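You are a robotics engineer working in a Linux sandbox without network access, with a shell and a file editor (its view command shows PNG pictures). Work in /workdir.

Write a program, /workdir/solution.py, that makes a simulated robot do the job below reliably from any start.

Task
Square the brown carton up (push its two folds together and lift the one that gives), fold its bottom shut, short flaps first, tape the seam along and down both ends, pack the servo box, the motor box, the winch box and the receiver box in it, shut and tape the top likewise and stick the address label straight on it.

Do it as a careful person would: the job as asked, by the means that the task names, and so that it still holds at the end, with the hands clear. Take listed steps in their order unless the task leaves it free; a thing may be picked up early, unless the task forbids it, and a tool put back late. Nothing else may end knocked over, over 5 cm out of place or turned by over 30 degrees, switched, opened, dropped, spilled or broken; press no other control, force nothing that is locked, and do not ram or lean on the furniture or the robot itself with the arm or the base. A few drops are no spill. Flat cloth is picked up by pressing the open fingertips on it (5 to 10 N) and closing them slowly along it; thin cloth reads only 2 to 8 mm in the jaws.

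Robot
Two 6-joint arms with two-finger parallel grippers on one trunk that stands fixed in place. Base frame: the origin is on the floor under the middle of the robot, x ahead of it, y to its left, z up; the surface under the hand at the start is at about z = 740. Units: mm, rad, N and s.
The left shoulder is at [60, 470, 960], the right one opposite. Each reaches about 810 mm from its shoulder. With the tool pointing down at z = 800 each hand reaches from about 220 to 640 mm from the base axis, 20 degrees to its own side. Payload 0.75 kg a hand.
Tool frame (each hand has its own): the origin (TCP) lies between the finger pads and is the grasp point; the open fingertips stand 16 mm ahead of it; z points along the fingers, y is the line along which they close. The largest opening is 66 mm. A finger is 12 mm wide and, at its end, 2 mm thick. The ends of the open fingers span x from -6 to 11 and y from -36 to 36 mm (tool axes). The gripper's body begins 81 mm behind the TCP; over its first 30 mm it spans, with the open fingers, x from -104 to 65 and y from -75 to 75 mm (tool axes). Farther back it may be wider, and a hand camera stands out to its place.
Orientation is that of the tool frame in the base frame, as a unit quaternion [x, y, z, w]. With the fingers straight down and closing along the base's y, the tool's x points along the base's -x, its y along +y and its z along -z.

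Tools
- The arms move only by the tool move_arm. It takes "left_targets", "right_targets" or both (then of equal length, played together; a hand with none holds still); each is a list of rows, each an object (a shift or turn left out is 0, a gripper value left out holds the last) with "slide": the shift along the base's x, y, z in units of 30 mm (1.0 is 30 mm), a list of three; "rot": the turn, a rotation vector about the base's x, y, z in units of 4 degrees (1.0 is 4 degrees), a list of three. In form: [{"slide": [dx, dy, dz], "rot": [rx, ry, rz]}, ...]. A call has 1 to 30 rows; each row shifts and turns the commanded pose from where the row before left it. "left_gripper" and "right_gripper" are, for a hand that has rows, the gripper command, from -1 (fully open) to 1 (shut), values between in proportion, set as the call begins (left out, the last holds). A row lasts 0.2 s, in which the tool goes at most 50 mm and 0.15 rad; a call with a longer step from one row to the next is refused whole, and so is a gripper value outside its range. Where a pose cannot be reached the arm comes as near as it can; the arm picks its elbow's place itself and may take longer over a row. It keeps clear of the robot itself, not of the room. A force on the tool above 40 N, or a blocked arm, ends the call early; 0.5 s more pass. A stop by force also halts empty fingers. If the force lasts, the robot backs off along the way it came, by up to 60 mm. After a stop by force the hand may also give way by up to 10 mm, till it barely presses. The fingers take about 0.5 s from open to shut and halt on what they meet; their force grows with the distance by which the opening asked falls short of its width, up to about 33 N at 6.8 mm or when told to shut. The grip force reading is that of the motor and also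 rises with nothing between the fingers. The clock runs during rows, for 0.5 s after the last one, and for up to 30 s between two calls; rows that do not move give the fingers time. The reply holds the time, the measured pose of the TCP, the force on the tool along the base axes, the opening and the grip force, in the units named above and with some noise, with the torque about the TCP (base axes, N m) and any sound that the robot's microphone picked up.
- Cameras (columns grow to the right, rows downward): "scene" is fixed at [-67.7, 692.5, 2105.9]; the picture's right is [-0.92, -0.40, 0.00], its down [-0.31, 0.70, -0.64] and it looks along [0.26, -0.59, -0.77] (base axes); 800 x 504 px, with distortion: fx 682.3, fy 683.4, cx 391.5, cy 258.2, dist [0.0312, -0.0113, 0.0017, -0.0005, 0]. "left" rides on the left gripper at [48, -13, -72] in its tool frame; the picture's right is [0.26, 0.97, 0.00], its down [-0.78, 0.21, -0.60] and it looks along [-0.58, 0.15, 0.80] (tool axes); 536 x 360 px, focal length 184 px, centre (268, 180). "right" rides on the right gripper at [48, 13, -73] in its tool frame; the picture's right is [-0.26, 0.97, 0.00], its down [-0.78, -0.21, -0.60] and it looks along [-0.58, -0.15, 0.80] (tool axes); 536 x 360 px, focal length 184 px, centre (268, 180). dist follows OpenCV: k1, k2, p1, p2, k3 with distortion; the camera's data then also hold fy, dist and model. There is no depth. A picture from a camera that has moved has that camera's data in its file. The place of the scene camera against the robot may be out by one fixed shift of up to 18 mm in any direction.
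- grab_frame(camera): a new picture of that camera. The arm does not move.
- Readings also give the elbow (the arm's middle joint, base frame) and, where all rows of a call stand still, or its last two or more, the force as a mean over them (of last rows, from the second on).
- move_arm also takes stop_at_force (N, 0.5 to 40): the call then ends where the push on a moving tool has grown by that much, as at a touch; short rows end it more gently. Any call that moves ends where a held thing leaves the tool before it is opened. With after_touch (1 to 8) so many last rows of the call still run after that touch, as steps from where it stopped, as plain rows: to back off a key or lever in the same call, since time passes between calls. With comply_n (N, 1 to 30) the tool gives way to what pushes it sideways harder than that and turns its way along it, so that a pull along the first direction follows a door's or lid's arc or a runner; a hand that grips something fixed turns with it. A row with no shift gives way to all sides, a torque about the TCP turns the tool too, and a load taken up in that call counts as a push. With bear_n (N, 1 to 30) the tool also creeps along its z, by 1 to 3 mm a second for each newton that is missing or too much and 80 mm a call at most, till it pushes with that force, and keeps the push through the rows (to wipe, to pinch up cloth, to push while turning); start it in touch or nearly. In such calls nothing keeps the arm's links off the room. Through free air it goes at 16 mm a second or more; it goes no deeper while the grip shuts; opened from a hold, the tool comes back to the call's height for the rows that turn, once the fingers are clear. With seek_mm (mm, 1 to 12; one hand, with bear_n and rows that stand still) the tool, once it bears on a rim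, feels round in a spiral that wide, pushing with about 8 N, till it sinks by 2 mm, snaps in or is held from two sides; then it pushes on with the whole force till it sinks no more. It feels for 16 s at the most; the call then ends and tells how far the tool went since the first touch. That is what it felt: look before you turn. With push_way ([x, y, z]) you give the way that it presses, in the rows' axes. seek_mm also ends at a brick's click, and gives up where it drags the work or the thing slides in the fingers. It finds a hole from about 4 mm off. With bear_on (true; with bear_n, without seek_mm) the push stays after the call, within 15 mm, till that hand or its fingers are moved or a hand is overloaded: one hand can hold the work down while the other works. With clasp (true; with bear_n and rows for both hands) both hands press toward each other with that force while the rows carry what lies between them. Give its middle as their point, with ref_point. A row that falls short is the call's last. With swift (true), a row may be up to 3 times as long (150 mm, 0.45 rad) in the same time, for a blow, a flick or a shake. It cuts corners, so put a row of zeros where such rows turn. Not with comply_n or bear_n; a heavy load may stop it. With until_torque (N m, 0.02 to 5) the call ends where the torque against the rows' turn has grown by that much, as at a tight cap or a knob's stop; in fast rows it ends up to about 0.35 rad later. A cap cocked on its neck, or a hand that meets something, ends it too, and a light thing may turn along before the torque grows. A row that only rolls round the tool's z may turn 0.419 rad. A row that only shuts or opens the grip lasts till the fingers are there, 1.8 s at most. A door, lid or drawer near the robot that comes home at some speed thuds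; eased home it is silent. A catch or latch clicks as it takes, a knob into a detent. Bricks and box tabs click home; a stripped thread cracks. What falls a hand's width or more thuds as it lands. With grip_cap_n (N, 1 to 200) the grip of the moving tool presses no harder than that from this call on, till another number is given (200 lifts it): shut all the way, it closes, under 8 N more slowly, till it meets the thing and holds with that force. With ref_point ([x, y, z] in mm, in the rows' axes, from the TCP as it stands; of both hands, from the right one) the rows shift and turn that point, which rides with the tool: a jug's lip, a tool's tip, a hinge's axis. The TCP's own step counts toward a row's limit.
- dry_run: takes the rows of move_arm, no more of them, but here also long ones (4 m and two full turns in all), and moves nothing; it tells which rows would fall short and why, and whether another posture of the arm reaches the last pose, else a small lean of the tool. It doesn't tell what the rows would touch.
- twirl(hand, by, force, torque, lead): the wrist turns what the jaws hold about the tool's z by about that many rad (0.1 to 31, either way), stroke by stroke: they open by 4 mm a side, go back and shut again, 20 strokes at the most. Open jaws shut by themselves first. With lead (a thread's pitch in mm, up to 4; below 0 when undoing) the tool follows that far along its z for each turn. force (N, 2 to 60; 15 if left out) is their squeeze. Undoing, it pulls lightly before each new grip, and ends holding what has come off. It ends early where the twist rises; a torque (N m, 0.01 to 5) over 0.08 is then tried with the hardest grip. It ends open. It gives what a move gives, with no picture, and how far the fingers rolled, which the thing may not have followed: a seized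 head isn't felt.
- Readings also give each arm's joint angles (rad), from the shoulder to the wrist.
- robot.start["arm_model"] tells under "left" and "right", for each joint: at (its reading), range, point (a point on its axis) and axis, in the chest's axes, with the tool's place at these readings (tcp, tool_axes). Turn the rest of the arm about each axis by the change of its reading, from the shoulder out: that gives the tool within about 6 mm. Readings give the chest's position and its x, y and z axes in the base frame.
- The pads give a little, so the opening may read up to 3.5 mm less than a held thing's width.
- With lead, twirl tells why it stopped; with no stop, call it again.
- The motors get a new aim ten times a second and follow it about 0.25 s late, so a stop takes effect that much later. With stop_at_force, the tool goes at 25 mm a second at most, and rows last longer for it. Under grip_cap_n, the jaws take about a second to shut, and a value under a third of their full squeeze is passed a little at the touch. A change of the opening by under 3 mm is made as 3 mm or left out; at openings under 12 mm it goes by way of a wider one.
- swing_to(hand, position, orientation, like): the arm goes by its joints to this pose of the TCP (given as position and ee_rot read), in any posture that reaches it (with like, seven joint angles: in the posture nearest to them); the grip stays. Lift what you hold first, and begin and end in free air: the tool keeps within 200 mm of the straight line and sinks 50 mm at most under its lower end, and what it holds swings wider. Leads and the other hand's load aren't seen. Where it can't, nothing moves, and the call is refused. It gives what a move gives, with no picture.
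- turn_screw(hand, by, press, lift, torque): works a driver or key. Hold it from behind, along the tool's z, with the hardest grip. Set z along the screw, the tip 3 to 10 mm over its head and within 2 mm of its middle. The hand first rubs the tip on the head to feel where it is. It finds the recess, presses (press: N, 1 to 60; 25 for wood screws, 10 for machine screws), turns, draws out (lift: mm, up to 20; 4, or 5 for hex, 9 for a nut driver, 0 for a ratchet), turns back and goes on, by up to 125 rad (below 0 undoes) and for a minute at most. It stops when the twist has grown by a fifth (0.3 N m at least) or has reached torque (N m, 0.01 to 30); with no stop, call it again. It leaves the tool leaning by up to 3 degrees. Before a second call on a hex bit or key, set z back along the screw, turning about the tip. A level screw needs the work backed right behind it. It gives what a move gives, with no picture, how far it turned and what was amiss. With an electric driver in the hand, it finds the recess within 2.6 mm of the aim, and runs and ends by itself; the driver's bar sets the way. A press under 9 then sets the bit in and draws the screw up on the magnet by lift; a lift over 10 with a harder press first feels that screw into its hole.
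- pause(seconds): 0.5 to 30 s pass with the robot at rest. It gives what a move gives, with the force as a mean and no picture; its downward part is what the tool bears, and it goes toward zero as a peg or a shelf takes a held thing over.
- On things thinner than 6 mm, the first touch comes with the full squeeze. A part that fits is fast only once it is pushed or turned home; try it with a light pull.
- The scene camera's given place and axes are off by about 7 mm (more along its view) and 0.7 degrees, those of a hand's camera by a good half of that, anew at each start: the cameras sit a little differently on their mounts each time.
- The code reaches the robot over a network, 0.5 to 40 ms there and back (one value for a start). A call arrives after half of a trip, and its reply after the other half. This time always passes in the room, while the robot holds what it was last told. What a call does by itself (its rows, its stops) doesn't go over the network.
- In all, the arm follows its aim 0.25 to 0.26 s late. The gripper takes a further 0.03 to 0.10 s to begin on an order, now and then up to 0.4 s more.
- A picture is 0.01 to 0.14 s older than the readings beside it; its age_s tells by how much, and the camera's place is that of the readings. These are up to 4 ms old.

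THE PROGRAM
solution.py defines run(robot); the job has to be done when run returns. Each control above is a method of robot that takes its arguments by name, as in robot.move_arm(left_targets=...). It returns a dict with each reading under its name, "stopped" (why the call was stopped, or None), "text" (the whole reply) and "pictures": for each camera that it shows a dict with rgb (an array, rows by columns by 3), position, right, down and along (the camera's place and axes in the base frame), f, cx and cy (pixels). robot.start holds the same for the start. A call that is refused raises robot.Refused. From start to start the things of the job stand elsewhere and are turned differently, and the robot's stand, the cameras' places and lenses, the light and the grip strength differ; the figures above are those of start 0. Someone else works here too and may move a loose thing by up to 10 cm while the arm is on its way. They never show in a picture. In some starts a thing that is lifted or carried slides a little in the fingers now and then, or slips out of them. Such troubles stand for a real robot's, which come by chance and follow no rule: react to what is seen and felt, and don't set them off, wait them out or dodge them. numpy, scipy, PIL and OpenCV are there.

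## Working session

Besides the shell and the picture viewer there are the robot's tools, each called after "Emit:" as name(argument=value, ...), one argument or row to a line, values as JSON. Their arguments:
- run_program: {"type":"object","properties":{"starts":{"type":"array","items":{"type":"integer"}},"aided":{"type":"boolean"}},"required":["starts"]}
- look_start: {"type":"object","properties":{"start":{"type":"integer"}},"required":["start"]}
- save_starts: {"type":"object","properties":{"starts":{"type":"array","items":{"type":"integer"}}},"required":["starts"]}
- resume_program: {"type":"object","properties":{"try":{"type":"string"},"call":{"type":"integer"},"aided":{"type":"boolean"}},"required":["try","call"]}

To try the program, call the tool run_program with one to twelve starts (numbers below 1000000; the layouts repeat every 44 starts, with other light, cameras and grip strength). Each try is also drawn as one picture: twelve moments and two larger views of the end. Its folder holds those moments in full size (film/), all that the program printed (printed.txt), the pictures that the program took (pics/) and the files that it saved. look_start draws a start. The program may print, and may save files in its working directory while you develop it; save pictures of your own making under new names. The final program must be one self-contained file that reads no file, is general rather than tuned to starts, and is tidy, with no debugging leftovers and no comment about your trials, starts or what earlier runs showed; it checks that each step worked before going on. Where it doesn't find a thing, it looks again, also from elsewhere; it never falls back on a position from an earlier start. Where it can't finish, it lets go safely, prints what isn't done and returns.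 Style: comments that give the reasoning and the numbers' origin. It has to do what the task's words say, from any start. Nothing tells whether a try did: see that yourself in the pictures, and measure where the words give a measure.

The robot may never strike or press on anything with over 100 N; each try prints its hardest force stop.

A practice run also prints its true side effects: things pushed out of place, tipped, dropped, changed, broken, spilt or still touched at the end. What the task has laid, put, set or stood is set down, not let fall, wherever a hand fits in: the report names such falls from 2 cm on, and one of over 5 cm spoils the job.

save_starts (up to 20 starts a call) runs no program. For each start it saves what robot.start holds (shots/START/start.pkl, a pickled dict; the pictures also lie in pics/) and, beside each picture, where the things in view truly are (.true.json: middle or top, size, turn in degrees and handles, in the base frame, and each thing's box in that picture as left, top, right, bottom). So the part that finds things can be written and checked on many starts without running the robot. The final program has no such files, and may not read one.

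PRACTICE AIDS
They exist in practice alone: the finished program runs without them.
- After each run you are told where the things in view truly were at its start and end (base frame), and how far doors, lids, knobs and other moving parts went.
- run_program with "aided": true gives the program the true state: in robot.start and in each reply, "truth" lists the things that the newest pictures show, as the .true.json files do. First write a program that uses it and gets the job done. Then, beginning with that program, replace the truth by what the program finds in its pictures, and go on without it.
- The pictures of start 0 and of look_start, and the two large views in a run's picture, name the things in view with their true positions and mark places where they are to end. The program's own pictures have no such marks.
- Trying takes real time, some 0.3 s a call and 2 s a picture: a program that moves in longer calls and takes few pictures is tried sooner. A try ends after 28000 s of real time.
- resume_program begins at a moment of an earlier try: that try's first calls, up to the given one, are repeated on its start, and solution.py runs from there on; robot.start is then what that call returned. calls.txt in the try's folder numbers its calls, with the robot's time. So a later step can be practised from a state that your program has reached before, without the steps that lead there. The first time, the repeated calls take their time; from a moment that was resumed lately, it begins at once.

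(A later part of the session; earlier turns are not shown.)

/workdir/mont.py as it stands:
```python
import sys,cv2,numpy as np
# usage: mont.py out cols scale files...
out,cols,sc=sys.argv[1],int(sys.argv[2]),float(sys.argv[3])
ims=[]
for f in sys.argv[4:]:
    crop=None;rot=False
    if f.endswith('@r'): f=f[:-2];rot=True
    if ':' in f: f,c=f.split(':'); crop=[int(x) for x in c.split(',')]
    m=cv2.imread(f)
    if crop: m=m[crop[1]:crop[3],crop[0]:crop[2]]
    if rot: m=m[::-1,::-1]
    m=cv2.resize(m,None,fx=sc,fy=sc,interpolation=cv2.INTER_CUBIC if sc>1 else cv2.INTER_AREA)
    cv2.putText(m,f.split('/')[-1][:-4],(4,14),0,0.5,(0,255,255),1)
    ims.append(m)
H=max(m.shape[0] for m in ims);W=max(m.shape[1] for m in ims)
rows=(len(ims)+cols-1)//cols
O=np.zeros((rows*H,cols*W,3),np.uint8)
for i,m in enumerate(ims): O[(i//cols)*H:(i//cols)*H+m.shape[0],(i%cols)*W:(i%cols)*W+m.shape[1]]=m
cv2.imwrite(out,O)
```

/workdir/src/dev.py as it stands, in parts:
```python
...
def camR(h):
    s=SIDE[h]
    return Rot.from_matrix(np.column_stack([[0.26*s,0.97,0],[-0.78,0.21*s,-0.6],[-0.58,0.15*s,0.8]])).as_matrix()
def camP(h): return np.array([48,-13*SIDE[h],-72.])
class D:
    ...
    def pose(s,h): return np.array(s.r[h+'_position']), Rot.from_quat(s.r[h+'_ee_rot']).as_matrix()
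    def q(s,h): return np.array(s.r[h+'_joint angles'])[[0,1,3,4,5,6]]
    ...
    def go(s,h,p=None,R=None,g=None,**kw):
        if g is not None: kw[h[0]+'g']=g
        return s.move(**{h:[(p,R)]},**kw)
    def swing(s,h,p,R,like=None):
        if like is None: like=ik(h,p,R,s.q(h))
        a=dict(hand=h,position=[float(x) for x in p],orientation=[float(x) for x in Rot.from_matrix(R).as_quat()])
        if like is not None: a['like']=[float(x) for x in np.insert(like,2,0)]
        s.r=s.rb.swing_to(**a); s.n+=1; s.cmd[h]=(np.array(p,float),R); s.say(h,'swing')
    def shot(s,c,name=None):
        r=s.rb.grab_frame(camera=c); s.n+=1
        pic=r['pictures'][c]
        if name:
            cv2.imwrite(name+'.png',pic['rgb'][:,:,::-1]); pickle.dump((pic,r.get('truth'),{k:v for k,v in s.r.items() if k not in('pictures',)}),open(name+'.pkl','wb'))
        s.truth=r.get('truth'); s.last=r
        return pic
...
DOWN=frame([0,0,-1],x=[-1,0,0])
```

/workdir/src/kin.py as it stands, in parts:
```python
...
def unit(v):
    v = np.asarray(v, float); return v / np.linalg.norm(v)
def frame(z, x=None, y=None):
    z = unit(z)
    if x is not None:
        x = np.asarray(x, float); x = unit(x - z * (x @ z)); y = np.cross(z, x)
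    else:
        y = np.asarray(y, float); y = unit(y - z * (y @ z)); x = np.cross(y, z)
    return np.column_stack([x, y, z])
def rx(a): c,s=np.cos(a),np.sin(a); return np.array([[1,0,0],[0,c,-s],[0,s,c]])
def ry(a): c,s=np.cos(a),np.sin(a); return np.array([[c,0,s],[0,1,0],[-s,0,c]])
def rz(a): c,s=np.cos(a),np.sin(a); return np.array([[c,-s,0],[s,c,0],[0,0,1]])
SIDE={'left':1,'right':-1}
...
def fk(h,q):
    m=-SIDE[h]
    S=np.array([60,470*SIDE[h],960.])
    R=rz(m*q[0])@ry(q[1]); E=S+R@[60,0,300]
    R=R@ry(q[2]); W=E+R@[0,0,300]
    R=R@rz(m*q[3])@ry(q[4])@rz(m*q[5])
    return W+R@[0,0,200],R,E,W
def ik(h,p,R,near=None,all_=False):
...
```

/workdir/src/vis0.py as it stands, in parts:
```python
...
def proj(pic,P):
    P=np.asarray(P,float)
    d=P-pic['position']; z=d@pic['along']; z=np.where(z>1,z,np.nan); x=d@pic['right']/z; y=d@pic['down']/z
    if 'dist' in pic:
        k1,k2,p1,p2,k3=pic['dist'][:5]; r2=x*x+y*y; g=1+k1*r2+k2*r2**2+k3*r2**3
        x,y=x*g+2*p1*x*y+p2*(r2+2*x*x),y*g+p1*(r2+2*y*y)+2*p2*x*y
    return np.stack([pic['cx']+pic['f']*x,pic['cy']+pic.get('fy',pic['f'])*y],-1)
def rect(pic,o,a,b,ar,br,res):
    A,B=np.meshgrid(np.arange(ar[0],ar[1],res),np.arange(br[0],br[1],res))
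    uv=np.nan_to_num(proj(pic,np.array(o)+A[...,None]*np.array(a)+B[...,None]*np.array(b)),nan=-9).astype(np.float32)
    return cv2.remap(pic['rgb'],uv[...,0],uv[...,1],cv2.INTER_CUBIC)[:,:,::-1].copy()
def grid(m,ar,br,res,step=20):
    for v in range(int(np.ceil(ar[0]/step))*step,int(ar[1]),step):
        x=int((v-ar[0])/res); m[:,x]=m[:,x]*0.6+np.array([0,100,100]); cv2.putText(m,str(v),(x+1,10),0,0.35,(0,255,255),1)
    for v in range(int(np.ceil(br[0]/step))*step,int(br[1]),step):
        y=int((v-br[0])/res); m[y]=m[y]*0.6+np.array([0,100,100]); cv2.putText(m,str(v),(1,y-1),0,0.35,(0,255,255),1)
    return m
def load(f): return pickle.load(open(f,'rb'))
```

View /workdir/v/a.png

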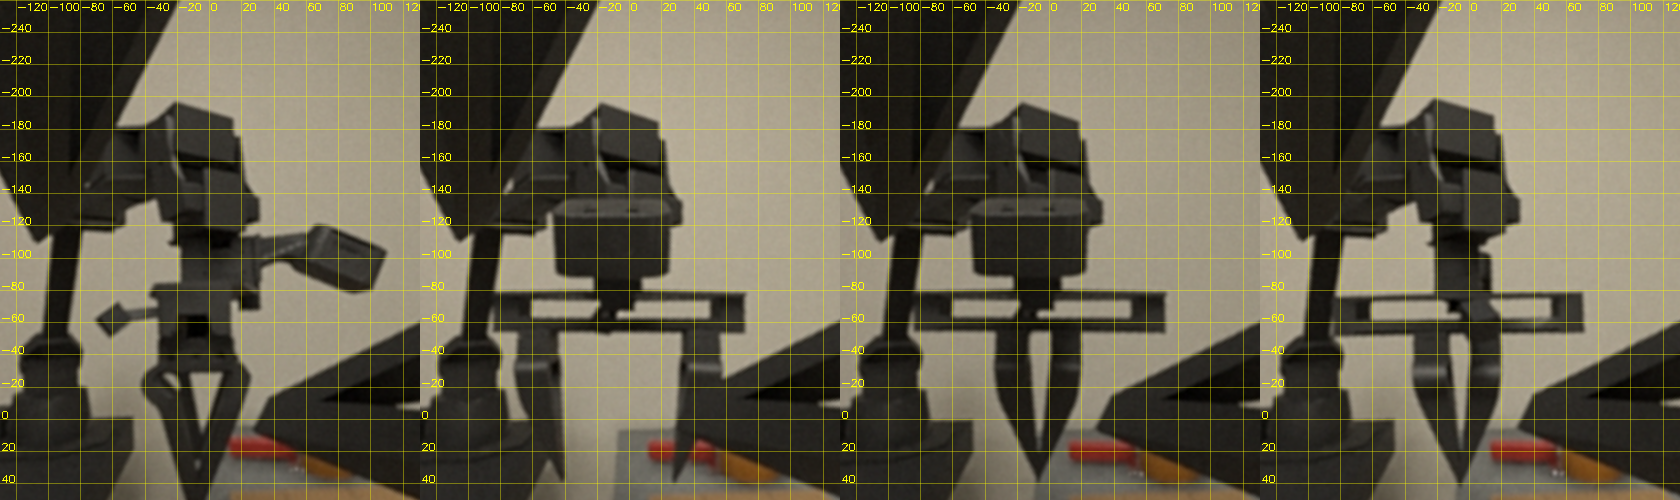

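View /workdir/v/b.png

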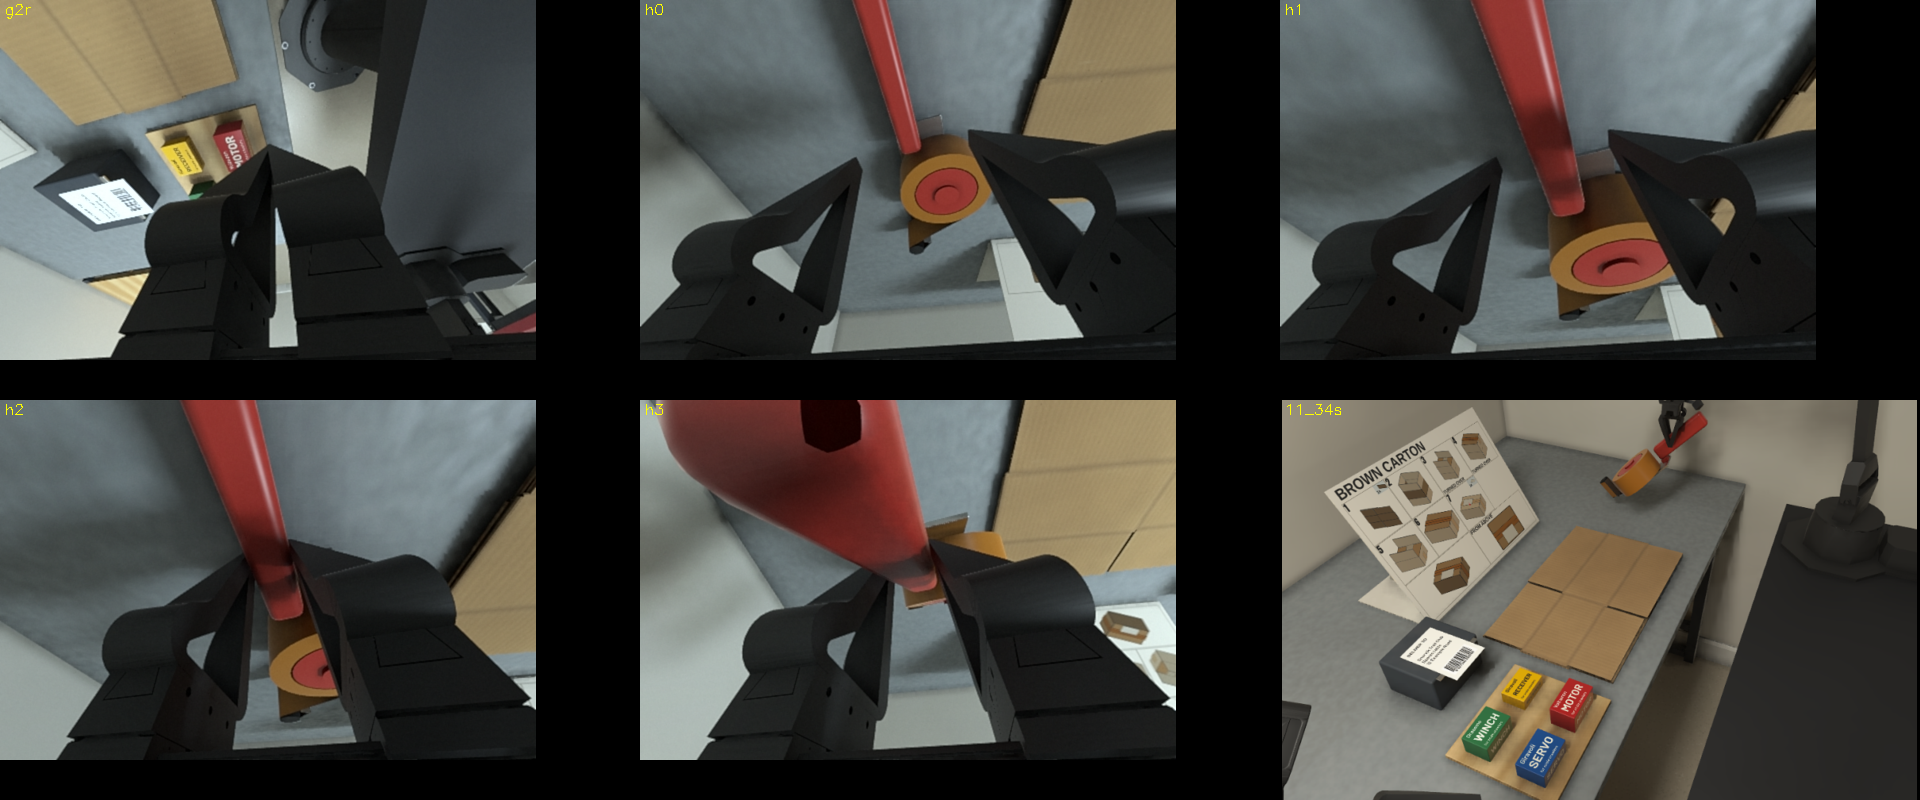

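```bash
cd /workdir
cat > solution.py <<'E'
import sys; sys.path.insert(0,'/workdir/src')
from dev import *
def run(robot):
    d=D(robot); d.say=lambda *a,**k:None
    T={t['name']:t for t in robot.start['truth']}
    pickle.dump(T,open('T0.pkl','wb'))
    c=np.array(T['brown carton']['centre'])
    rng=np.random.default_rng(1)
    for h in ['right','left']:
        o='left' if h=='right' else 'right'
        d.swing(o,[200,650*SIDE[o],1100],rz(SIDE[o]*0.9)@DOWN)
        k=0
        while k<24:
            at=c+([0,-85,0] if h=='right' else [-20,110,0])+rng.normal(0,25,3)*[1,1,0]
            cam=at+[rng.uniform(-250,100),rng.uniform(-280,280),rng.uniform(230,400)]
            al=unit(at-cam); R=frame(al,x=[0.01,1,0.02])@rz(rng.uniform(0,6.28))@rx(np.radians(15))@camR(h).T
            p=cam-R@camP(h); q=ik(h,p,R,d.q(h))
            if q is None or p[2]<930 or p[0]<230 or p[0]>c[0]+150 or R[2,2]>-0.1 or abs(q[3])>1.8 or fk(h,q)[3][0]<150: continue
            try: d.swing(h,p,R,q)
            except robot.Refused as e: print(e); continue
            d.shot(h,f'c_{h}_{k:02d}'); k+=1
        d.swing(h,[200,650*SIDE[h],1100],rz(SIDE[h]*0.9)@DOWN)
    d.shot('scene','sc')
E
```

```text
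(no output)
```

Emit:
run_program(
  starts=[1,5],
  aided=true,
)

```text
start 1: the program ran to its end; ended at 122 s after 101 calls; force stops 0; side effects: none; picture: runs/006_start1/film.png
truly, at the start (base frame, mm): brown carton middle [395.0, -148.0, 742.0], turned -90.0 degrees; servo box middle [289.0, 159.0, 765.0], turned -96.0 degrees; brown carton inside top [350.0, -148.0, 828.0], turned -90.0 degrees; motor box middle [279.0, 59.0, 769.0], turned -96.0 degrees; winch box middle [382.0, 149.0, 767.0], turned -96.0 degrees; receiver box middle [372.0, 50.0, 761.0], turned -96.0 degrees; address label middle [519.0, 82.0, 815.0], turned -90.0 degrees; goods board middle [331.0, 104.0, 744.0], turned -96.0 degrees; brown carton back wall middle [395.0, -318.0, 752.0], turned to 178.0 degrees (shut 90.0, open 0.0); brown carton back bottom flap middle [301.0, -318.0, 752.0], turned to 0.0 degrees (shut 90.0, open 0.0); brown carton left wall middle [395.0, -113.0, 749.0], turned to 2.0 degrees (shut 90.0, open 0.0); brown carton front bottom flap middle [301.0, -148.0, 742.0], turned to 0.0 degrees (shut 90.0, open 0.0); brown carton left bottom flap middle [305.0, -113.0, 749.0], turned to 0.0 degrees (shut 90.0, open 0.0); brown carton right wall middle [395.0, -353.0, 745.0], turned to 2.0 degrees (shut 90.0, open 0.0); brown carton right bottom flap middle [305.0, -353.0, 745.0], turned to -0.0 degrees (shut 90.0, open 0.0); brown carton back top flap middle [489.0, -318.0, 752.0], turned to 0.0 degrees (shut 90.0, open 0.0)
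truly, at the end (base frame, mm): brown carton middle [395.0, -148.0, 742.0], turned -90.0 degrees; servo box middle [289.0, 159.0, 765.0], turned -96.0 degrees; brown carton inside top [350.0, -148.0, 828.0], turned -90.0 degrees; motor box middle [279.0, 59.0, 769.0], turned -96.0 degrees; winch box middle [382.0, 149.0, 767.0], turned -96.0 degrees; receiver box middle [372.0, 50.0, 761.0], turned -96.0 degrees; address label middle [519.0, 82.0, 815.0], turned -90.0 degrees
truly, parts that move: brown carton back wall turns from 90 (shut) to 0 (open) degrees: 178 at the start, 178 to 178 on the way, 178 at the end; brown carton back bottom flap turns from 90 (shut) to 0 (open) degrees: 0 at the start, 0 to 0 on the way, 0 at the end; brown carton left wall turns from 90 (shut) to 0 (open) degrees: 2 at the start, 2 to 2 on the way, 2 at the end; brown carton front bottom flap turns from 90 (shut) to 0 (open) degrees: 0 at the start, 0 to 0 on the way, 0 at the end; brown carton left bottom flap turns from 90 (shut) to 0 (open) degrees: 0 at the start, 0 to 0 on the way, 0 at the end; brown carton right wall turns from 90 (shut) to 0 (open) degrees: 2 at the start, 2 to 2 on the way, 2 at the end; brown carton right bottom flap turns from 90 (shut) to 0 (open) degrees: -0 at the start, -0 to -0 on the way, -0 at the end; brown carton back top flap turns from 90 (shut) to 0 (open) degrees: 0 at the start, 0 to 0 on the way, 0 at the end

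start 5: the program ran to its end; ended at 129 s after 101 calls; force stops 0; side effects: none; picture: runs/006_start5/film.png
truly, at the start (base frame, mm): brown carton middle [395.0, -198.0, 742.0], turned -90.0 degrees; servo box middle [293.0, 107.0, 765.0], turned -90.0 degrees; brown carton inside top [350.0, -198.0, 828.0], turned -90.0 degrees; motor box middle [293.0, 7.0, 769.0], turned -90.0 degrees; winch box middle [387.0, 107.0, 767.0], turned -90.0 degrees; receiver box middle [387.0, 7.0, 761.0], turned -90.0 degrees; address label middle [519.0, 32.0, 815.0], turned -90.0 degrees; goods board middle [340.0, 57.0, 744.0], turned -90.0 degrees; label feeder middle [545.0, 32.0, 777.0], turned -90.0 degrees; brown carton left bottom flap middle [305.0, -163.0, 749.0], turned to 0.0 degrees (shut 90.0, open 0.0); brown carton left wall middle [395.0, -163.0, 749.0], turned to 2.0 degrees (shut 90.0, open 0.0); brown carton front bottom flap middle [301.0, -198.0, 742.0], turned to 0.0 degrees (shut 90.0, open 0.0); brown carton left top flap middle [485.0, -163.0, 749.0], turned to 0.0 degrees (shut 90.0, open 0.0); brown carton back bottom flap middle [301.0, -368.0, 752.0], turned to 0.0 degrees (shut 90.0, open 0.0); brown carton front top flap middle [489.0, -198.0, 742.0], turned to 0.0 degrees (shut 90.0, open 0.0); brown carton back wall middle [395.0, -368.0, 752.0], turned to 178.0 degrees (shut 90.0, open 0.0)
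truly, at the end (base frame, mm): brown carton middle [395.0, -198.0, 742.0], turned -90.0 degrees; servo box middle [293.0, 107.0, 765.0], turned -90.0 degrees; brown carton inside top [350.0, -198.0, 828.0], turned -90.0 degrees; motor box middle [293.0, 7.0, 769.0], turned -90.0 degrees; winch box middle [387.0, 107.0, 767.0], turned -90.0 degrees; receiver box middle [387.0, 7.0, 761.0], turned -90.0 degrees; address label middle [519.0, 32.0, 815.0], turned -90.0 degrees; red tape gun middle [415.0, -603.0, 769.0], turned 10.0 degrees
truly, parts that move: brown carton left bottom flap turns from 90 (shut) to 0 (open) degrees: 0 at the start, 0 to 0 on the way, 0 at the end; brown carton left wall turns from 90 (shut) to 0 (open) degrees: 2 at the start, 2 to 2 on the way, 2 at the end; brown carton front bottom flap turns from 90 (shut) to 0 (open) degrees: 0 at the start, 0 to 0 on the way, 0 at the end; brown carton left top flap turns from 90 (shut) to 0 (open) degrees: 0 at the start, 0 to 0 on the way, 0 at the end; brown carton back bottom flap turns from 90 (shut) to 0 (open) degrees: 0 at the start, 0 to 0 on the way, 0 at the end; brown carton front top flap turns from 90 (shut) to 0 (open) degrees: 0 at the start, 0 to 0 on the way, 0 at the end; brown carton back wall turns from 90 (shut) to 0 (open) degrees: 178 at the start, 178 to 178 on the way, 178 at the end; brown carton back top flap turns from 90 (shut) to 0 (open) degrees: 0 at the start, 0 to 0 on the way, 0 at the end
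```

```bash
cd /workdir; R=runs/006_start1; python3 mont.py v/a.png 4 0.75 $R/c_right_0{0,1,2,3,4,5}.png $R/c_left_0{0,1,2,3,4,5}.png; python3 - <<'E'
import sys; sys.path.insert(0,'src')
from vis0 import *
d=load('shots/0/start.pkl'); pic=d['pictures']['scene']
m=grid(rect(pic,[0,0,740],[0,-1,0],[-1,0,0],(-700,1000),(-1100,-50),1.6),(-700,1000),(-1100,-50),1.6,100)
cv2.imwrite('v/b.png',m)
E
```

```text
(no output)
```

View /workdir/v/a.png

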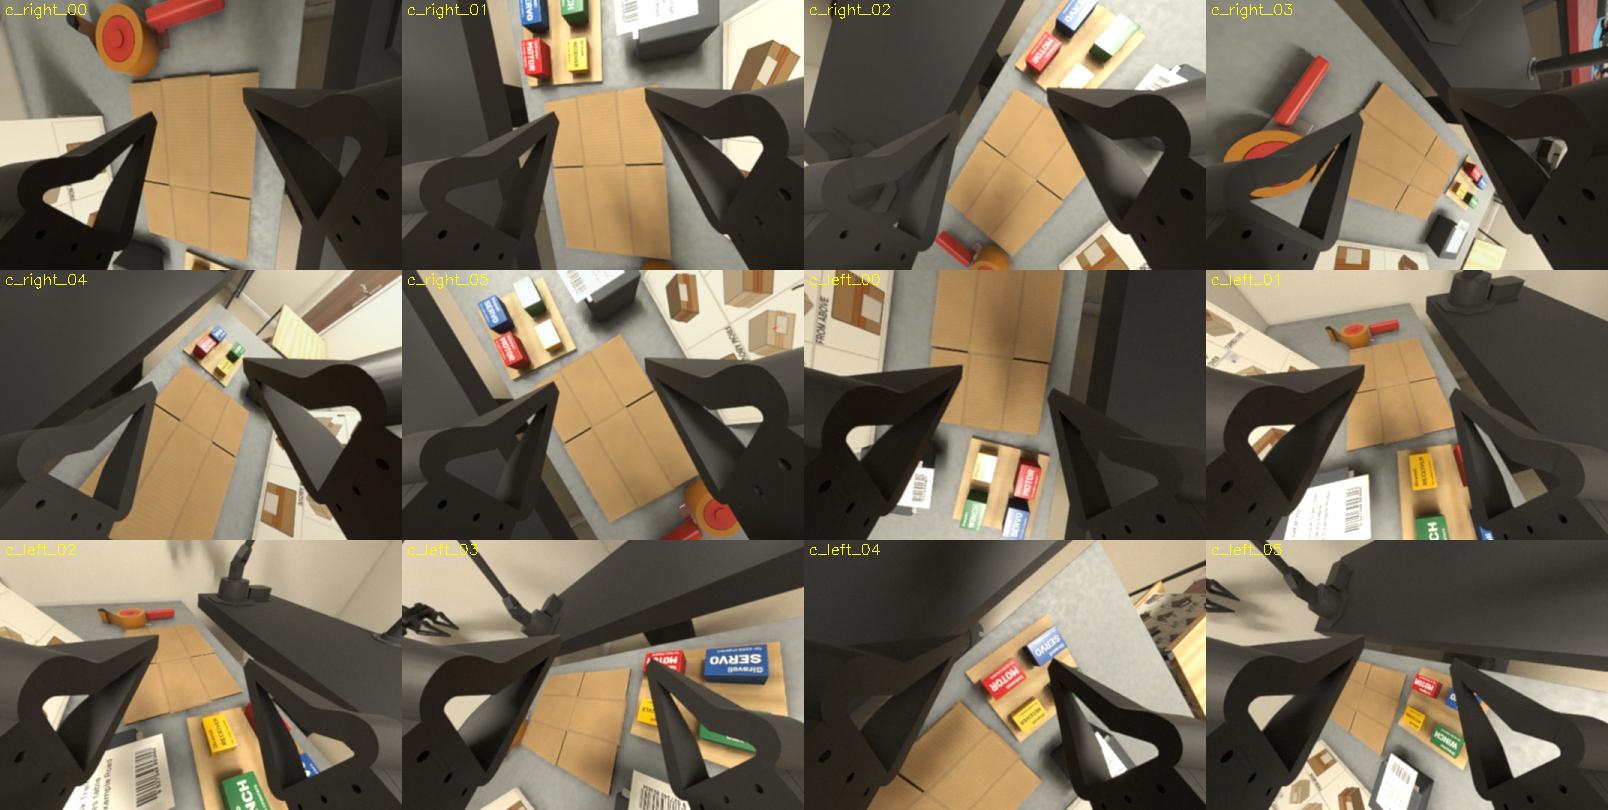

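View /workdir/v/b.png

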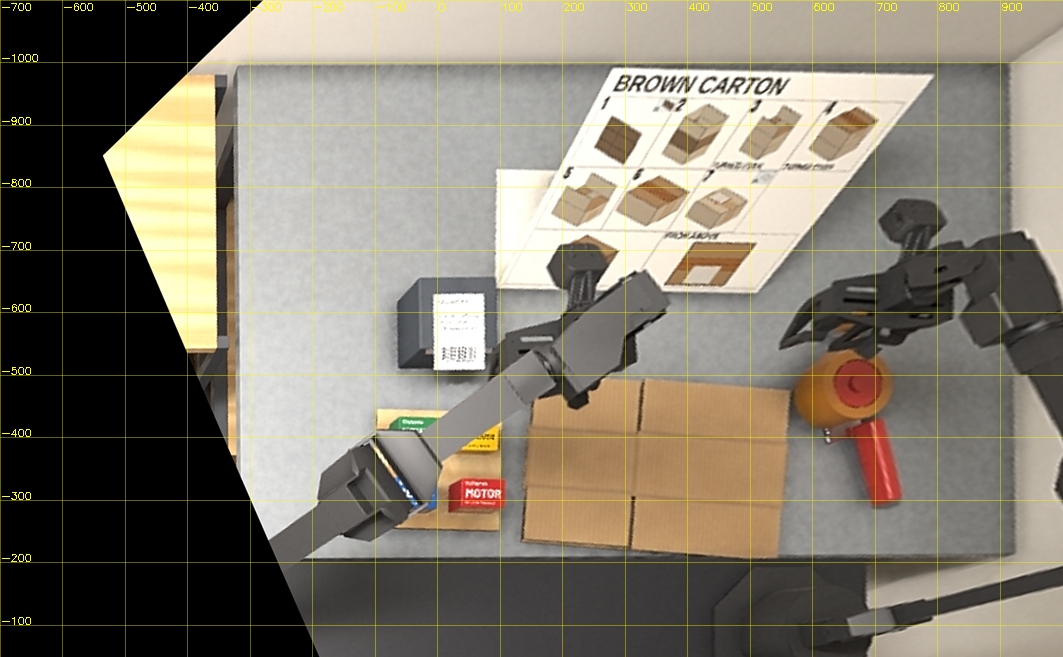

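```bash
cd /workdir; cat > cal1.py <<'E'
import sys,glob; sys.path.insert(0,'src')
from vis0 import *; from dev import *
from scipy.ndimage import map_coordinates
def seg(a,b,out,cls,step=8):
    a,b=np.array(a,float),np.array(b,float); n=max(2,int(np.linalg.norm(b-a)/step)); t=(np.arange(n)+.5)/n
    return [(a+(b-a)*s,unit(b-a),np.array(out,float),cls) for s in t]
def model(T,cam):
    E=[]
    def add(L,c,yaw):
        R=rz(np.radians(yaw+90))
        for p,t,o,k in L: E.append((R@p+[c[0],c[1],0],R@t,R@o,k))
    c=T['brown carton']; L=[]
    for s in (1,-1):
        L+=seg([136*s,-284,753],[136*s,-56,753],[s,0,0],0)+seg([133*s,-44,752],[133*s,114,748],[s,0,0],0)
    L+=seg([-130,-289,753],[130,-289,753],[0,-1,0],0)+seg([-130,120,746],[130,120,746],[0,1,0],0)
    for s in (1,-1): L+=seg([60*s,-49,753],[128*s,-49,753],[0,1,0],9,4)
    add(L,c['centre'],c['yaw'])
    for n,k in [('goods board',0),('motor box',1),('winch box',2),('servo box',3)]:
        t=T[n]; sy,sx,sz=np.array(t['size'])/2; z=t['foot_top_z'][1]; L=[]
        R=rz(np.radians(t['yaw']+90)); cl=R.T@(cam-t['centre'])
        for s in (1,-1):
            zz=z-(2*sz if cl[0]*s>sx else 0); L+=seg([s*sx,-sy+4,zz],[s*sx,sy-4,zz],[s,0,0],k,6)
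            zz=z-(2*sz if cl[1]*s>sy else 0); L+=seg([-sx+4,s*sy,zz],[sx-4,s*sy,zz],[0,s,0],k,6)
        add(L,t['centre'],t['yaw'])
    return [np.array(x) for x in zip(*E)]
def maps(rgb):
    f=rgb.astype(np.float32)+6; r,g,b=f[...,0],f[...,1],f[...,2]
    sg=lambda x:1/(1+np.exp(-x))
    return {0:sg((np.log(r/b)-0.42)/0.1)*sg((0.6-np.log(r/g))/0.06)*sg((r-70)/10),1:sg((np.log(r/g)-0.6)/0.1),2:sg((np.log(g/r)-0.1)/0.1)*sg((np.log(g/b))/0.05),3:sg((np.log(b/r)-0.15)/0.1),9:r/150}
def fit(pic,T,mask):
    pic=dict(pic); M=maps(pic['rgb']); P,Tn,O,K=model(T,pic['position'])
    C=np.column_stack([pic['right'],pic['down'],pic['along']]); C=Rot.from_matrix(C).as_matrix(); c=np.array(pic['position'],float)
    def mk(C,c): return dict(pic,position=c,right=C[:,0],down=C[:,1],along=C[:,2])
    for it,rad in enumerate([22,20,16,12,8,6,4,3,3,2,2]):
        p=mk(C,c); u=proj(p,P); t=proj(p,P+Tn)-u; t/=np.linalg.norm(t,axis=1)[:,None]; n=t[:,::-1]*[1,-1]
        n*=np.sign(((proj(p,P+O)-u)*n).sum(1))[:,None]
        ok=np.isfinite(u).all(1)&(u[:,0]>3)&(u[:,0]<532)&(u[:,1]>3)&(u[:,1]<356)
        s=np.arange(-rad-2,rad+2.01,.5); uv=np.nan_to_num(u[:,None]+s[None,:,None]*n[:,None])
        pr=np.zeros(uv.shape[:2])
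        for k in M: pr[K==k]=map_coordinates(M[k],[uv[K==k][...,1],uv[K==k][...,0]],order=1,mode='nearest')
        r=(pr[:,:-8]+pr[:,2:-6]-pr[:,6:-2]-pr[:,8:])/2
        r[K==9]=(np.minimum(pr[:,:-8],pr[:,8:])-pr[:,4:-4])[K==9]*2
        r*=map_coordinates(mask,[uv[:,4:-4,1],uv[:,4:-4,0]],order=0,cval=0)
        ss=s[4:-4]; j=np.clip((r*np.exp(-.3*(ss/rad)**2)).argmax(1),1,len(ss)-2); i=np.arange(len(j))
        a,b,cc=r[i,j-1],r[i,j],r[i,j+1]; dd=ss[j]+.5*np.clip(.5*(a-cc)/np.minimum(a-2*b+cc,-1e-6),-1,1)
        ok&=b>0.3
        if rad>5: ok&=K!=9
        J=np.zeros((len(P),6))
        for k in range(6):
            e=np.zeros(6); e[k]=1
            J[:,k]=((proj(mk(Rot.from_rotvec(e[3:]*np.pi/1800).as_matrix()@C,c+e[:3]*.1),P)-u)*n).sum(1)*10
        J,dd=J[ok],dd[ok]; x=np.zeros(6)
        for _ in range(8):
            w=1/(1+((dd-J@x)/(rad/4))**2); H=J.T@(J*w[:,None])+np.diag([1/100]*3+[1/9]*3)*(rad/2)**2; x=np.linalg.solve(H,J.T@(w*dd))
        C=Rot.from_rotvec(np.radians(x[3:])).as_matrix()@C; c=c+x[:3]
    return C,c,ok.sum(),np.median(abs(dd)),np.sqrt(np.diag(np.linalg.inv(H))),u[ok]
if __name__=='__main__':
  for run in sys.argv[1:]:
    T=load(run+'/T0.pkl'); out=[]; ims=[]
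    for h in ['right','left']:
        F=sorted(glob.glob(f'{run}/c_{h}_*.pkl')); D_=[load(f) for f in F]
        mx=np.percentile([x[0]['rgb'].max(2) for x in D_],60,axis=0)
        sd=np.percentile([x[0]['rgb'][...,0].astype(int)-x[0]['rgb'][...,2] for x in D_],90,axis=0)
        m=((mx<75)&(sd<22)).astype(np.uint8); m[:100]=0
        mask=(cv2.dilate(cv2.morphologyEx(m,cv2.MORPH_OPEN,np.ones((3,3))),np.ones((9,9)))==0).astype(np.float32)
        for pic,_,r in D_:
            C,c,n,med,sd,u=fit(pic,T,mask)
            C0=np.column_stack([pic['right'],pic['down'],pic['along']])
            out.append(dict(h=h,C=C,c=c,C0=C0,c0=pic['position'],n=n,med=med,sd=sd,r=r))
            im=pic['rgb'][:,:,::-1].copy()
            for x in u: im[int(round(x[1])),int(round(x[0]))]=(255,255,0)
            ims.append(im)
            if run==sys.argv[1] and len(ims)%2: print(h[0],n,round(med,2),c-pic['position'],np.degrees(Rot.from_matrix(C@C0.T).as_rotvec()),sd[:3].max().round(1),np.array(r[h+'_joint angles'])[[0,1,3,4,5,6]])
    pickle.dump(out,open(run+'/cal.pkl','wb'))
E
python3 cal1.py runs/006_start1 runs/006_start5
```

```text
r 180 0.35 [-1.5  3.6  1.9] [-1.4  2.  -0.9] 1.3 [ 0.8 -0.2  2.3 -0.6  1.1 -0.7]
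r 247 0.23 [13.1 -9.1  3.8] [0.4 1.7 2.3] 2.0 [0.8 0.5 1.1 0.5 1.7 1.6]
r 238 0.36 [ 7.7 -8.5  3.5] [ 2.3 -1.2  1.6] 2.2 [ 0.1 -0.1  2.2  1.1  1.4  0.3]
r 252 0.27 [15.4 -8.5 -5.2] [-2.1 -1.9 -2.3] 1.1 [-0.3  0.1  2.7 -1.7 -1.4  2.6]
r 252 0.36 [ 9.8 -7.5  4.9] [1.3 0.  2.2] 2.5 [ 0.3 -0.3  2.3  1.   1.2  0.7]
r 179 0.31 [11.8 -5.1 -0.3] [-1.9  1.8  0.9] 1.2 [ 0.9 -0.1  2.1  0.2  0.6  1.8]
r 144 0.26 [ 11.4 -10.2   6.2] [0.1 2.2 2. ] 1.3 [0.9 0.6 1.2 0.2 1.5 1.3]
r 256 0.27 [10.1 -5.5  3.5] [ 3.6 -0.8 -0. ] 1.5 [-0.3  0.6  1.7  0.6  2.1 -0.6]
r 273 0.32 [  5.4 -10.4   2.4] [ 2.  -2.2  1.1] 2.1 [-0.3 -0.3  2.5  1.3  1.5  0.6]
r 222 0.2 [-7.   4.6 -1.8] [-0.7  2.2 -0.4] 2.3 [ 0.4 -0.5  2.2 -0.6  1.2 -1.5]
r 121 0.21 [-5.6  3.1 -6.5] [-2.7  1.2 -1.8] 3.5 [ 1.2  0.1  1.9 -1.   1.6 -1. ]
r 204 0.38 [ 12.6 -14.3   0.7] [-1.8 -1.3 -1.8] 1.1 [ 1.2 -0.1  2.3 -1.4  0.4 -2.5]
l 280 0.33 [11.1  5.7  2.6] [-0.5  3.3  1.3] 1.8 [1.1 0.7 0.9 0.2 1.  2.4]
l 204 0.33 [13.6  8.8  5.8] [-1.6  1.7  2.3] 1.3 [0.5 0.7 1.5 1.5 1.4 0.7]
l 191 0.35 [4.3 1.  3. ] [-0.7  2.3  1.8] 0.9 [1.2 0.8 0.8 0.  2.1 0.2]
l 246 0.29 [13.1  8.5  4.3] [-1.1  3.   1.7] 1.7 [1.  0.2 1.8 1.  0.6 1.1]
l 204 0.3 [ 3.7  9.1 -7.3] [-1.1  2.4  1.3] 2.0 [ 1.4  0.7  0.9 -1.   1.7 -1.3]
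l 270 0.34 [3.6 0.4 2.7] [-0.6  2.4  1.4] 1.4 [ 1.1  0.6  0.9 -0.   2.2 -0.1]
l 315 0.41 [ 8.  15.3 -1.9] [-3.   2.7  0.8] 2.1 [0.7 0.6 1.  0.7 0.9 2.2]
l 232 0.15 [8.4 1.2 7.6] [-1.2  1.8  2.3] 1.4 [0.7 0.2 1.8 1.  1.4 0.2]
l 211 0.29 [16.2 11.1  1.4] [-2.2  2.9  1.9] 2.0 [0.7 0.5 1.5 1.3 1.  1.1]
l 192 0.25 [ 8.2  7.2 -4.6] [-1.2  3.2  1.2] 2.0 [ 1.2  1.   0.5 -0.8  1.7 -1.8]
l 341 0.2 [1.2 3.  2.6] [-1.7  2.   1.9] 1.0 [ 0.8  0.4  1.4  0.1  1.6 -0.7]
l 235 0.26 [12.6  7.2 -2.1] [-0.4  2.8  2.4] 0.9 [ 1.4  0.6  1.4 -0.7  0.5  2.9]
```

```bash
cd /workdir; cat > cal2.py <<'E'
import sys; sys.path.insert(0,'src')
from dev import *; from vis0 import load
from scipy.optimize import least_squares
def chain(h,q):
    m=-SIDE[h]; S=np.array([60,470*SIDE[h],960.]); ax=[];pt=[]
    R=rz(m*q[0]); ax+=[np.array([0,0,m]),R[:,1]]; pt+=[S,S]
    R=R@ry(q[1]); E=S+R@[60,0,300]; ax+=[R[:,1]]; pt+=[E]
    R=R@ry(q[2]); W=E+R@[0,0,300]; ax+=[m*R[:,2]]; pt+=[W]
    R=R@rz(m*q[3]); ax+=[R[:,1]]; pt+=[W]
    R=R@ry(q[4])@rz(m*q[5]); ax+=[m*R[:,2]]; pt+=[W]
    ms=[(.8,(S+E)/2,2),(.7,(E+W)/2,3),(.7,W+R@[-8,0,100],6)]
    tau=[sum(np.cross(c-pt[j],[0,0,-9.81*mm])@ax[j]/1000 for mm,c,k in ms if j<k) for j in range(6)]
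    return np.array(ax),np.array(pt),np.array(tau),R
for run in sys.argv[1:]:
  for h in ['right','left']:
    A=[a for a in load(run+'/cal.pkl') if a['h']==h and a['n']>120 and a['med']<.5]
    X=[];Y=[]
    for a in A:
        q=np.array(a['r'][h+'_joint angles'])[[0,1,3,4,5,6]]; ax,pt,tau,R=chain(h,q)
        J=np.vstack([np.cross(ax,a['c0']-pt).T*np.pi/180,ax.T])
        cam=np.zeros((6,6)); cam[:3,:3]=R; cam[3:,3:]=R
        X.append((J,cam,J*tau,J*np.tanh(tau/0.05)))
        Y.append(np.r_[a['c']-a['c0'],np.degrees(Rot.from_matrix(a['C']@a['C0'].T).as_rotvec())])
    Y=np.array(Y); w=np.array([1/1.5]*3+[1/.25]*3)
    for name,use,pri in [('off+cam',[0,1],[[2]*6,[3]*3+[.4]*3]),('+sag',[0,1,2],[[2]*6,[3]*3+[.4]*3,[1e-3,.5,.5,2,2,1e-3]]),('+play',[0,1,2,3],[[2]*6,[3]*3+[.4]*3,[1e-3,.5,.5,2,2,1e-3],[1e-3,1e-3,1e-3,1,1,1]])]:
        M=np.array([np.hstack([x[i] for i in use]) for x in X]); pr=np.concatenate(pri)
        Mw=(M*w[None,:,None]).reshape(-1,M.shape[2]); y=(Y*w).ravel(); W=np.ones(len(y))
        for _ in range(6):
            p=np.linalg.solve(Mw.T@(Mw*W[:,None])+np.diag(1/pr**2),Mw.T@(y*W)); W=1/(1+((y-Mw@p)/2)**2)
        res=Y-M@p
        np.set_printoptions(precision=2)
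        print(run[-6:],h,len(A),name,'res',1.48*np.median(abs(res),0))
        if name!='off+cam': print('      ',*p.reshape(-1,6))
E
python3 cal2.py runs/006_start1 runs/006_start5
```

```text
start1 right 22 off+cam res [2.91 1.89 2.35 0.4  0.37 0.28]
start1 right 22 +sag res [2.7  2.01 2.01 0.47 0.3  0.25]
       [-0.83  1.17 -1.28  1.17  2.34 -2.11] [-5.73  2.61 -4.1   0.4  -0.22 -0.15] [ 0.   -0.06  0.05 -0.41 -0.51 -0.  ]
start1 right 22 +play res [2.64 2.24 1.9  0.41 0.28 0.2 ]
       [-0.84  1.26 -1.24  1.15  2.38 -2.01] [-5.71  2.66 -4.09  0.41 -0.24 -0.14] [ 0.   -0.07  0.03 -0.05 -0.81 -0.  ] [ 0.    0.   -0.   -0.14  0.13 -0.39]
start1 left 24 off+cam res [1.61 1.68 1.52 0.3  0.25 0.21]
start1 left 24 +sag res [1.45 1.59 1.39 0.34 0.25 0.23]
       [-1.23 -0.33 -0.03  2.79  0.33  0.36] [-0.59 -1.09 -2.35 -0.46 -0.16  0.01] [ 0.    0.05  0.05 -0.25 -0.29  0.  ]
start1 left 24 +play res [1.45 1.64 1.34 0.31 0.26 0.24]
       [-1.24 -0.36 -0.1   2.8   0.33  0.34] [-0.68 -1.05 -2.25 -0.45 -0.16  0.01] [ 0.    0.05  0.08  0.06 -0.2   0.  ] [ 0.   -0.   -0.   -0.13 -0.04  0.11]
start5 right 21 off+cam res [5.18 2.74 1.92 0.25 0.33 0.23]
start5 right 21 +sag res [5.12 2.91 1.79 0.25 0.32 0.23]
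       [-0.73 -1.26  1.22  2.45 -1.4   1.3 ] [-4.63 -1.75  2.01  0.03  0.28  0.06] [ 0.    0.1  -0.2   0.59  0.77 -0.  ]
start5 right 21 +play res [4.92 2.5  1.7  0.27 0.22 0.21]
       [-0.71 -1.15  1.26  2.38 -1.45  1.36] [-4.47 -1.77  1.79  0.06  0.27  0.06] [ 0.    0.08 -0.2   0.89  0.32 -0.  ] [ 0.   -0.    0.   -0.18  0.17 -0.33]
start5 left 24 off+cam res [1.99 1.09 2.02 0.32 0.2  0.25]
start5 left 24 +sag res [1.87 1.14 1.62 0.29 0.21 0.19]
       [ 0.54  0.81 -0.94 -2.27  0.45 -0.82] [-1.02  0.6  -2.5   0.1  -0.06  0.03] [ 0.   -0.06  0.21  0.06  0.39  0.  ]
start5 left 24 +play res [1.82 1.01 1.6  0.28 0.22 0.19]
       [ 0.54  0.69 -1.04 -2.23  0.45 -0.87] [-1.13  0.69 -2.36  0.09 -0.04  0.03] [ 0.   -0.04  0.24 -0.15  0.31  0.  ] [ 0.    0.   -0.    0.13  0.03  0.22]
```

```bash
cd /workdir
cat > solution.py <<'E'
import sys; sys.path.insert(0,'/workdir/src')
from dev import *
def run(robot):
    d=D(robot); d.say=lambda *a,**k:None
    rng=np.random.default_rng(2); log=[]
    h='right'
    def rec(tag):
        log.append((tag,h,d.cmd[h],d.q(h),d.pose(h),d.r[h+'_wrist_force'],d.r['time_s']))
    for h in ['right','left']:
      s=SIDE[h]
      rec('start')
      for k in range(14):
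        while True:
            p=np.array([rng.uniform(280,560),s*rng.uniform(150,550),rng.uniform(900,1100)]); R=Rot.from_rotvec(rng.normal(0,.3,3)).as_matrix()@DOWN
            if ik(h,p,R) is not None: break
        d.go(h,p,R,step=rng.choice([10,40])); rec('far')
        if k<4: d.go(h,hold=3); rec('hold')
        for j in range(3):
            p=p+rng.normal(0,1,3)*rng.choice([2,6,20]); d.go(h,p,R); rec('near')
      d.go(h,[300,500*s,1050],DOWN)
    pickle.dump(log,open('log.pkl','wb'))
E
```

```text
(no output)
```

Emit:
run_program(
  starts=[1],
)

```text
start 1: the program ran to its end; ended at 165 s after 122 calls; force stops 0; side effects: none; picture: runs/007_start1/film.png
truly, at the start (base frame, mm): brown carton middle [395.0, -148.0, 742.0], turned -90.0 degrees; servo box middle [289.0, 159.0, 765.0], turned -96.0 degrees; brown carton inside top [350.0, -148.0, 828.0], turned -90.0 degrees; motor box middle [279.0, 59.0, 769.0], turned -96.0 degrees; winch box middle [382.0, 149.0, 767.0], turned -96.0 degrees; receiver box middle [372.0, 50.0, 761.0], turned -96.0 degrees; address label middle [519.0, 82.0, 815.0], turned -90.0 degrees; goods board middle [331.0, 104.0, 744.0], turned -96.0 degrees; brown carton back wall middle [395.0, -318.0, 752.0], turned to 178.0 degrees (shut 90.0, open 0.0); brown carton back bottom flap middle [301.0, -318.0, 752.0], turned to 0.0 degrees (shut 90.0, open 0.0); brown carton left wall middle [395.0, -113.0, 749.0], turned to 2.0 degrees (shut 90.0, open 0.0); brown carton front bottom flap middle [301.0, -148.0, 742.0], turned to 0.0 degrees (shut 90.0, open 0.0); brown carton left bottom flap middle [305.0, -113.0, 749.0], turned to 0.0 degrees (shut 90.0, open 0.0); brown carton right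 wall middle [395.0, -353.0, 745.0], turned to 2.0 degrees (shut 90.0, open 0.0); brown carton right bottom flap middle [305.0, -353.0, 745.0], turned to -0.0 degrees (shut 90.0, open 0.0); brown carton back top flap middle [489.0, -318.0, 752.0], turned to 0.0 degrees (shut 90.0, open 0.0)
truly, at the end (base frame, mm): brown carton middle [395.0, -148.0, 742.0], turned -90.0 degrees; servo box middle [289.0, 159.0, 765.0], turned -96.0 degrees; brown carton inside top [350.0, -148.0, 828.0], turned -90.0 degrees; motor box middle [279.0, 59.0, 769.0], turned -96.0 degrees; winch box middle [382.0, 149.0, 767.0], turned -96.0 degrees; receiver box middle [372.0, 50.0, 761.0], turned -96.0 degrees; address label middle [519.0, 82.0, 815.0], turned -90.0 degrees; brown carton right bottom flap middle [305.0, -353.0, 745.0], turned to -0.0 degrees (shut 90.0, open 0.0); red tape gun middle [467.0, -516.0, 769.0], turned 4.0 degrees; brown carton back bottom flap middle [301.0, -318.0, 752.0], turned to 0.0 degrees (shut 90.0, open 0.0); brown carton back wall middle [395.0, -318.0, 752.0], turned to 178.0 degrees (shut 90.0, open 0.0); brown carton right top flap middle [485.0, -353.0, 745.0], turned to -0.0 degrees (shut 90.0, open 0.0); brown carton back top flap middle [489.0, -318.0, 752.0], turned to 0.0 degrees (shut 90.0, open 0.0)
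truly, parts that move: brown carton back wall turns from 90 (shut) to 0 (open) degrees: 178 at the start, 178 to 178 on the way, 178 at the end; brown carton back bottom flap turns from 90 (shut) to 0 (open) degrees: 0 at the start, 0 to 0 on the way, 0 at the end; brown carton left wall turns from 90 (shut) to 0 (open) degrees: 2 at the start, 2 to 2 on the way, 2 at the end; brown carton front bottom flap turns from 90 (shut) to 0 (open) degrees: 0 at the start, 0 to 0 on the way, 0 at the end; brown carton left bottom flap turns from 90 (shut) to 0 (open) degrees: 0 at the start, 0 to 0 on the way, 0 at the end; brown carton right wall turns from 90 (shut) to 0 (open) degrees: 2 at the start, 2 to 2 on the way, 2 at the end; brown carton right bottom flap turns from 90 (shut) to 0 (open) degrees: -0 at the start, -0 to -0 on the way, -0 at the end; brown carton back top flap turns from 90 (shut) to 0 (open) degrees: 0 at the start, 0 to 0 on the way, 0 at the end
```

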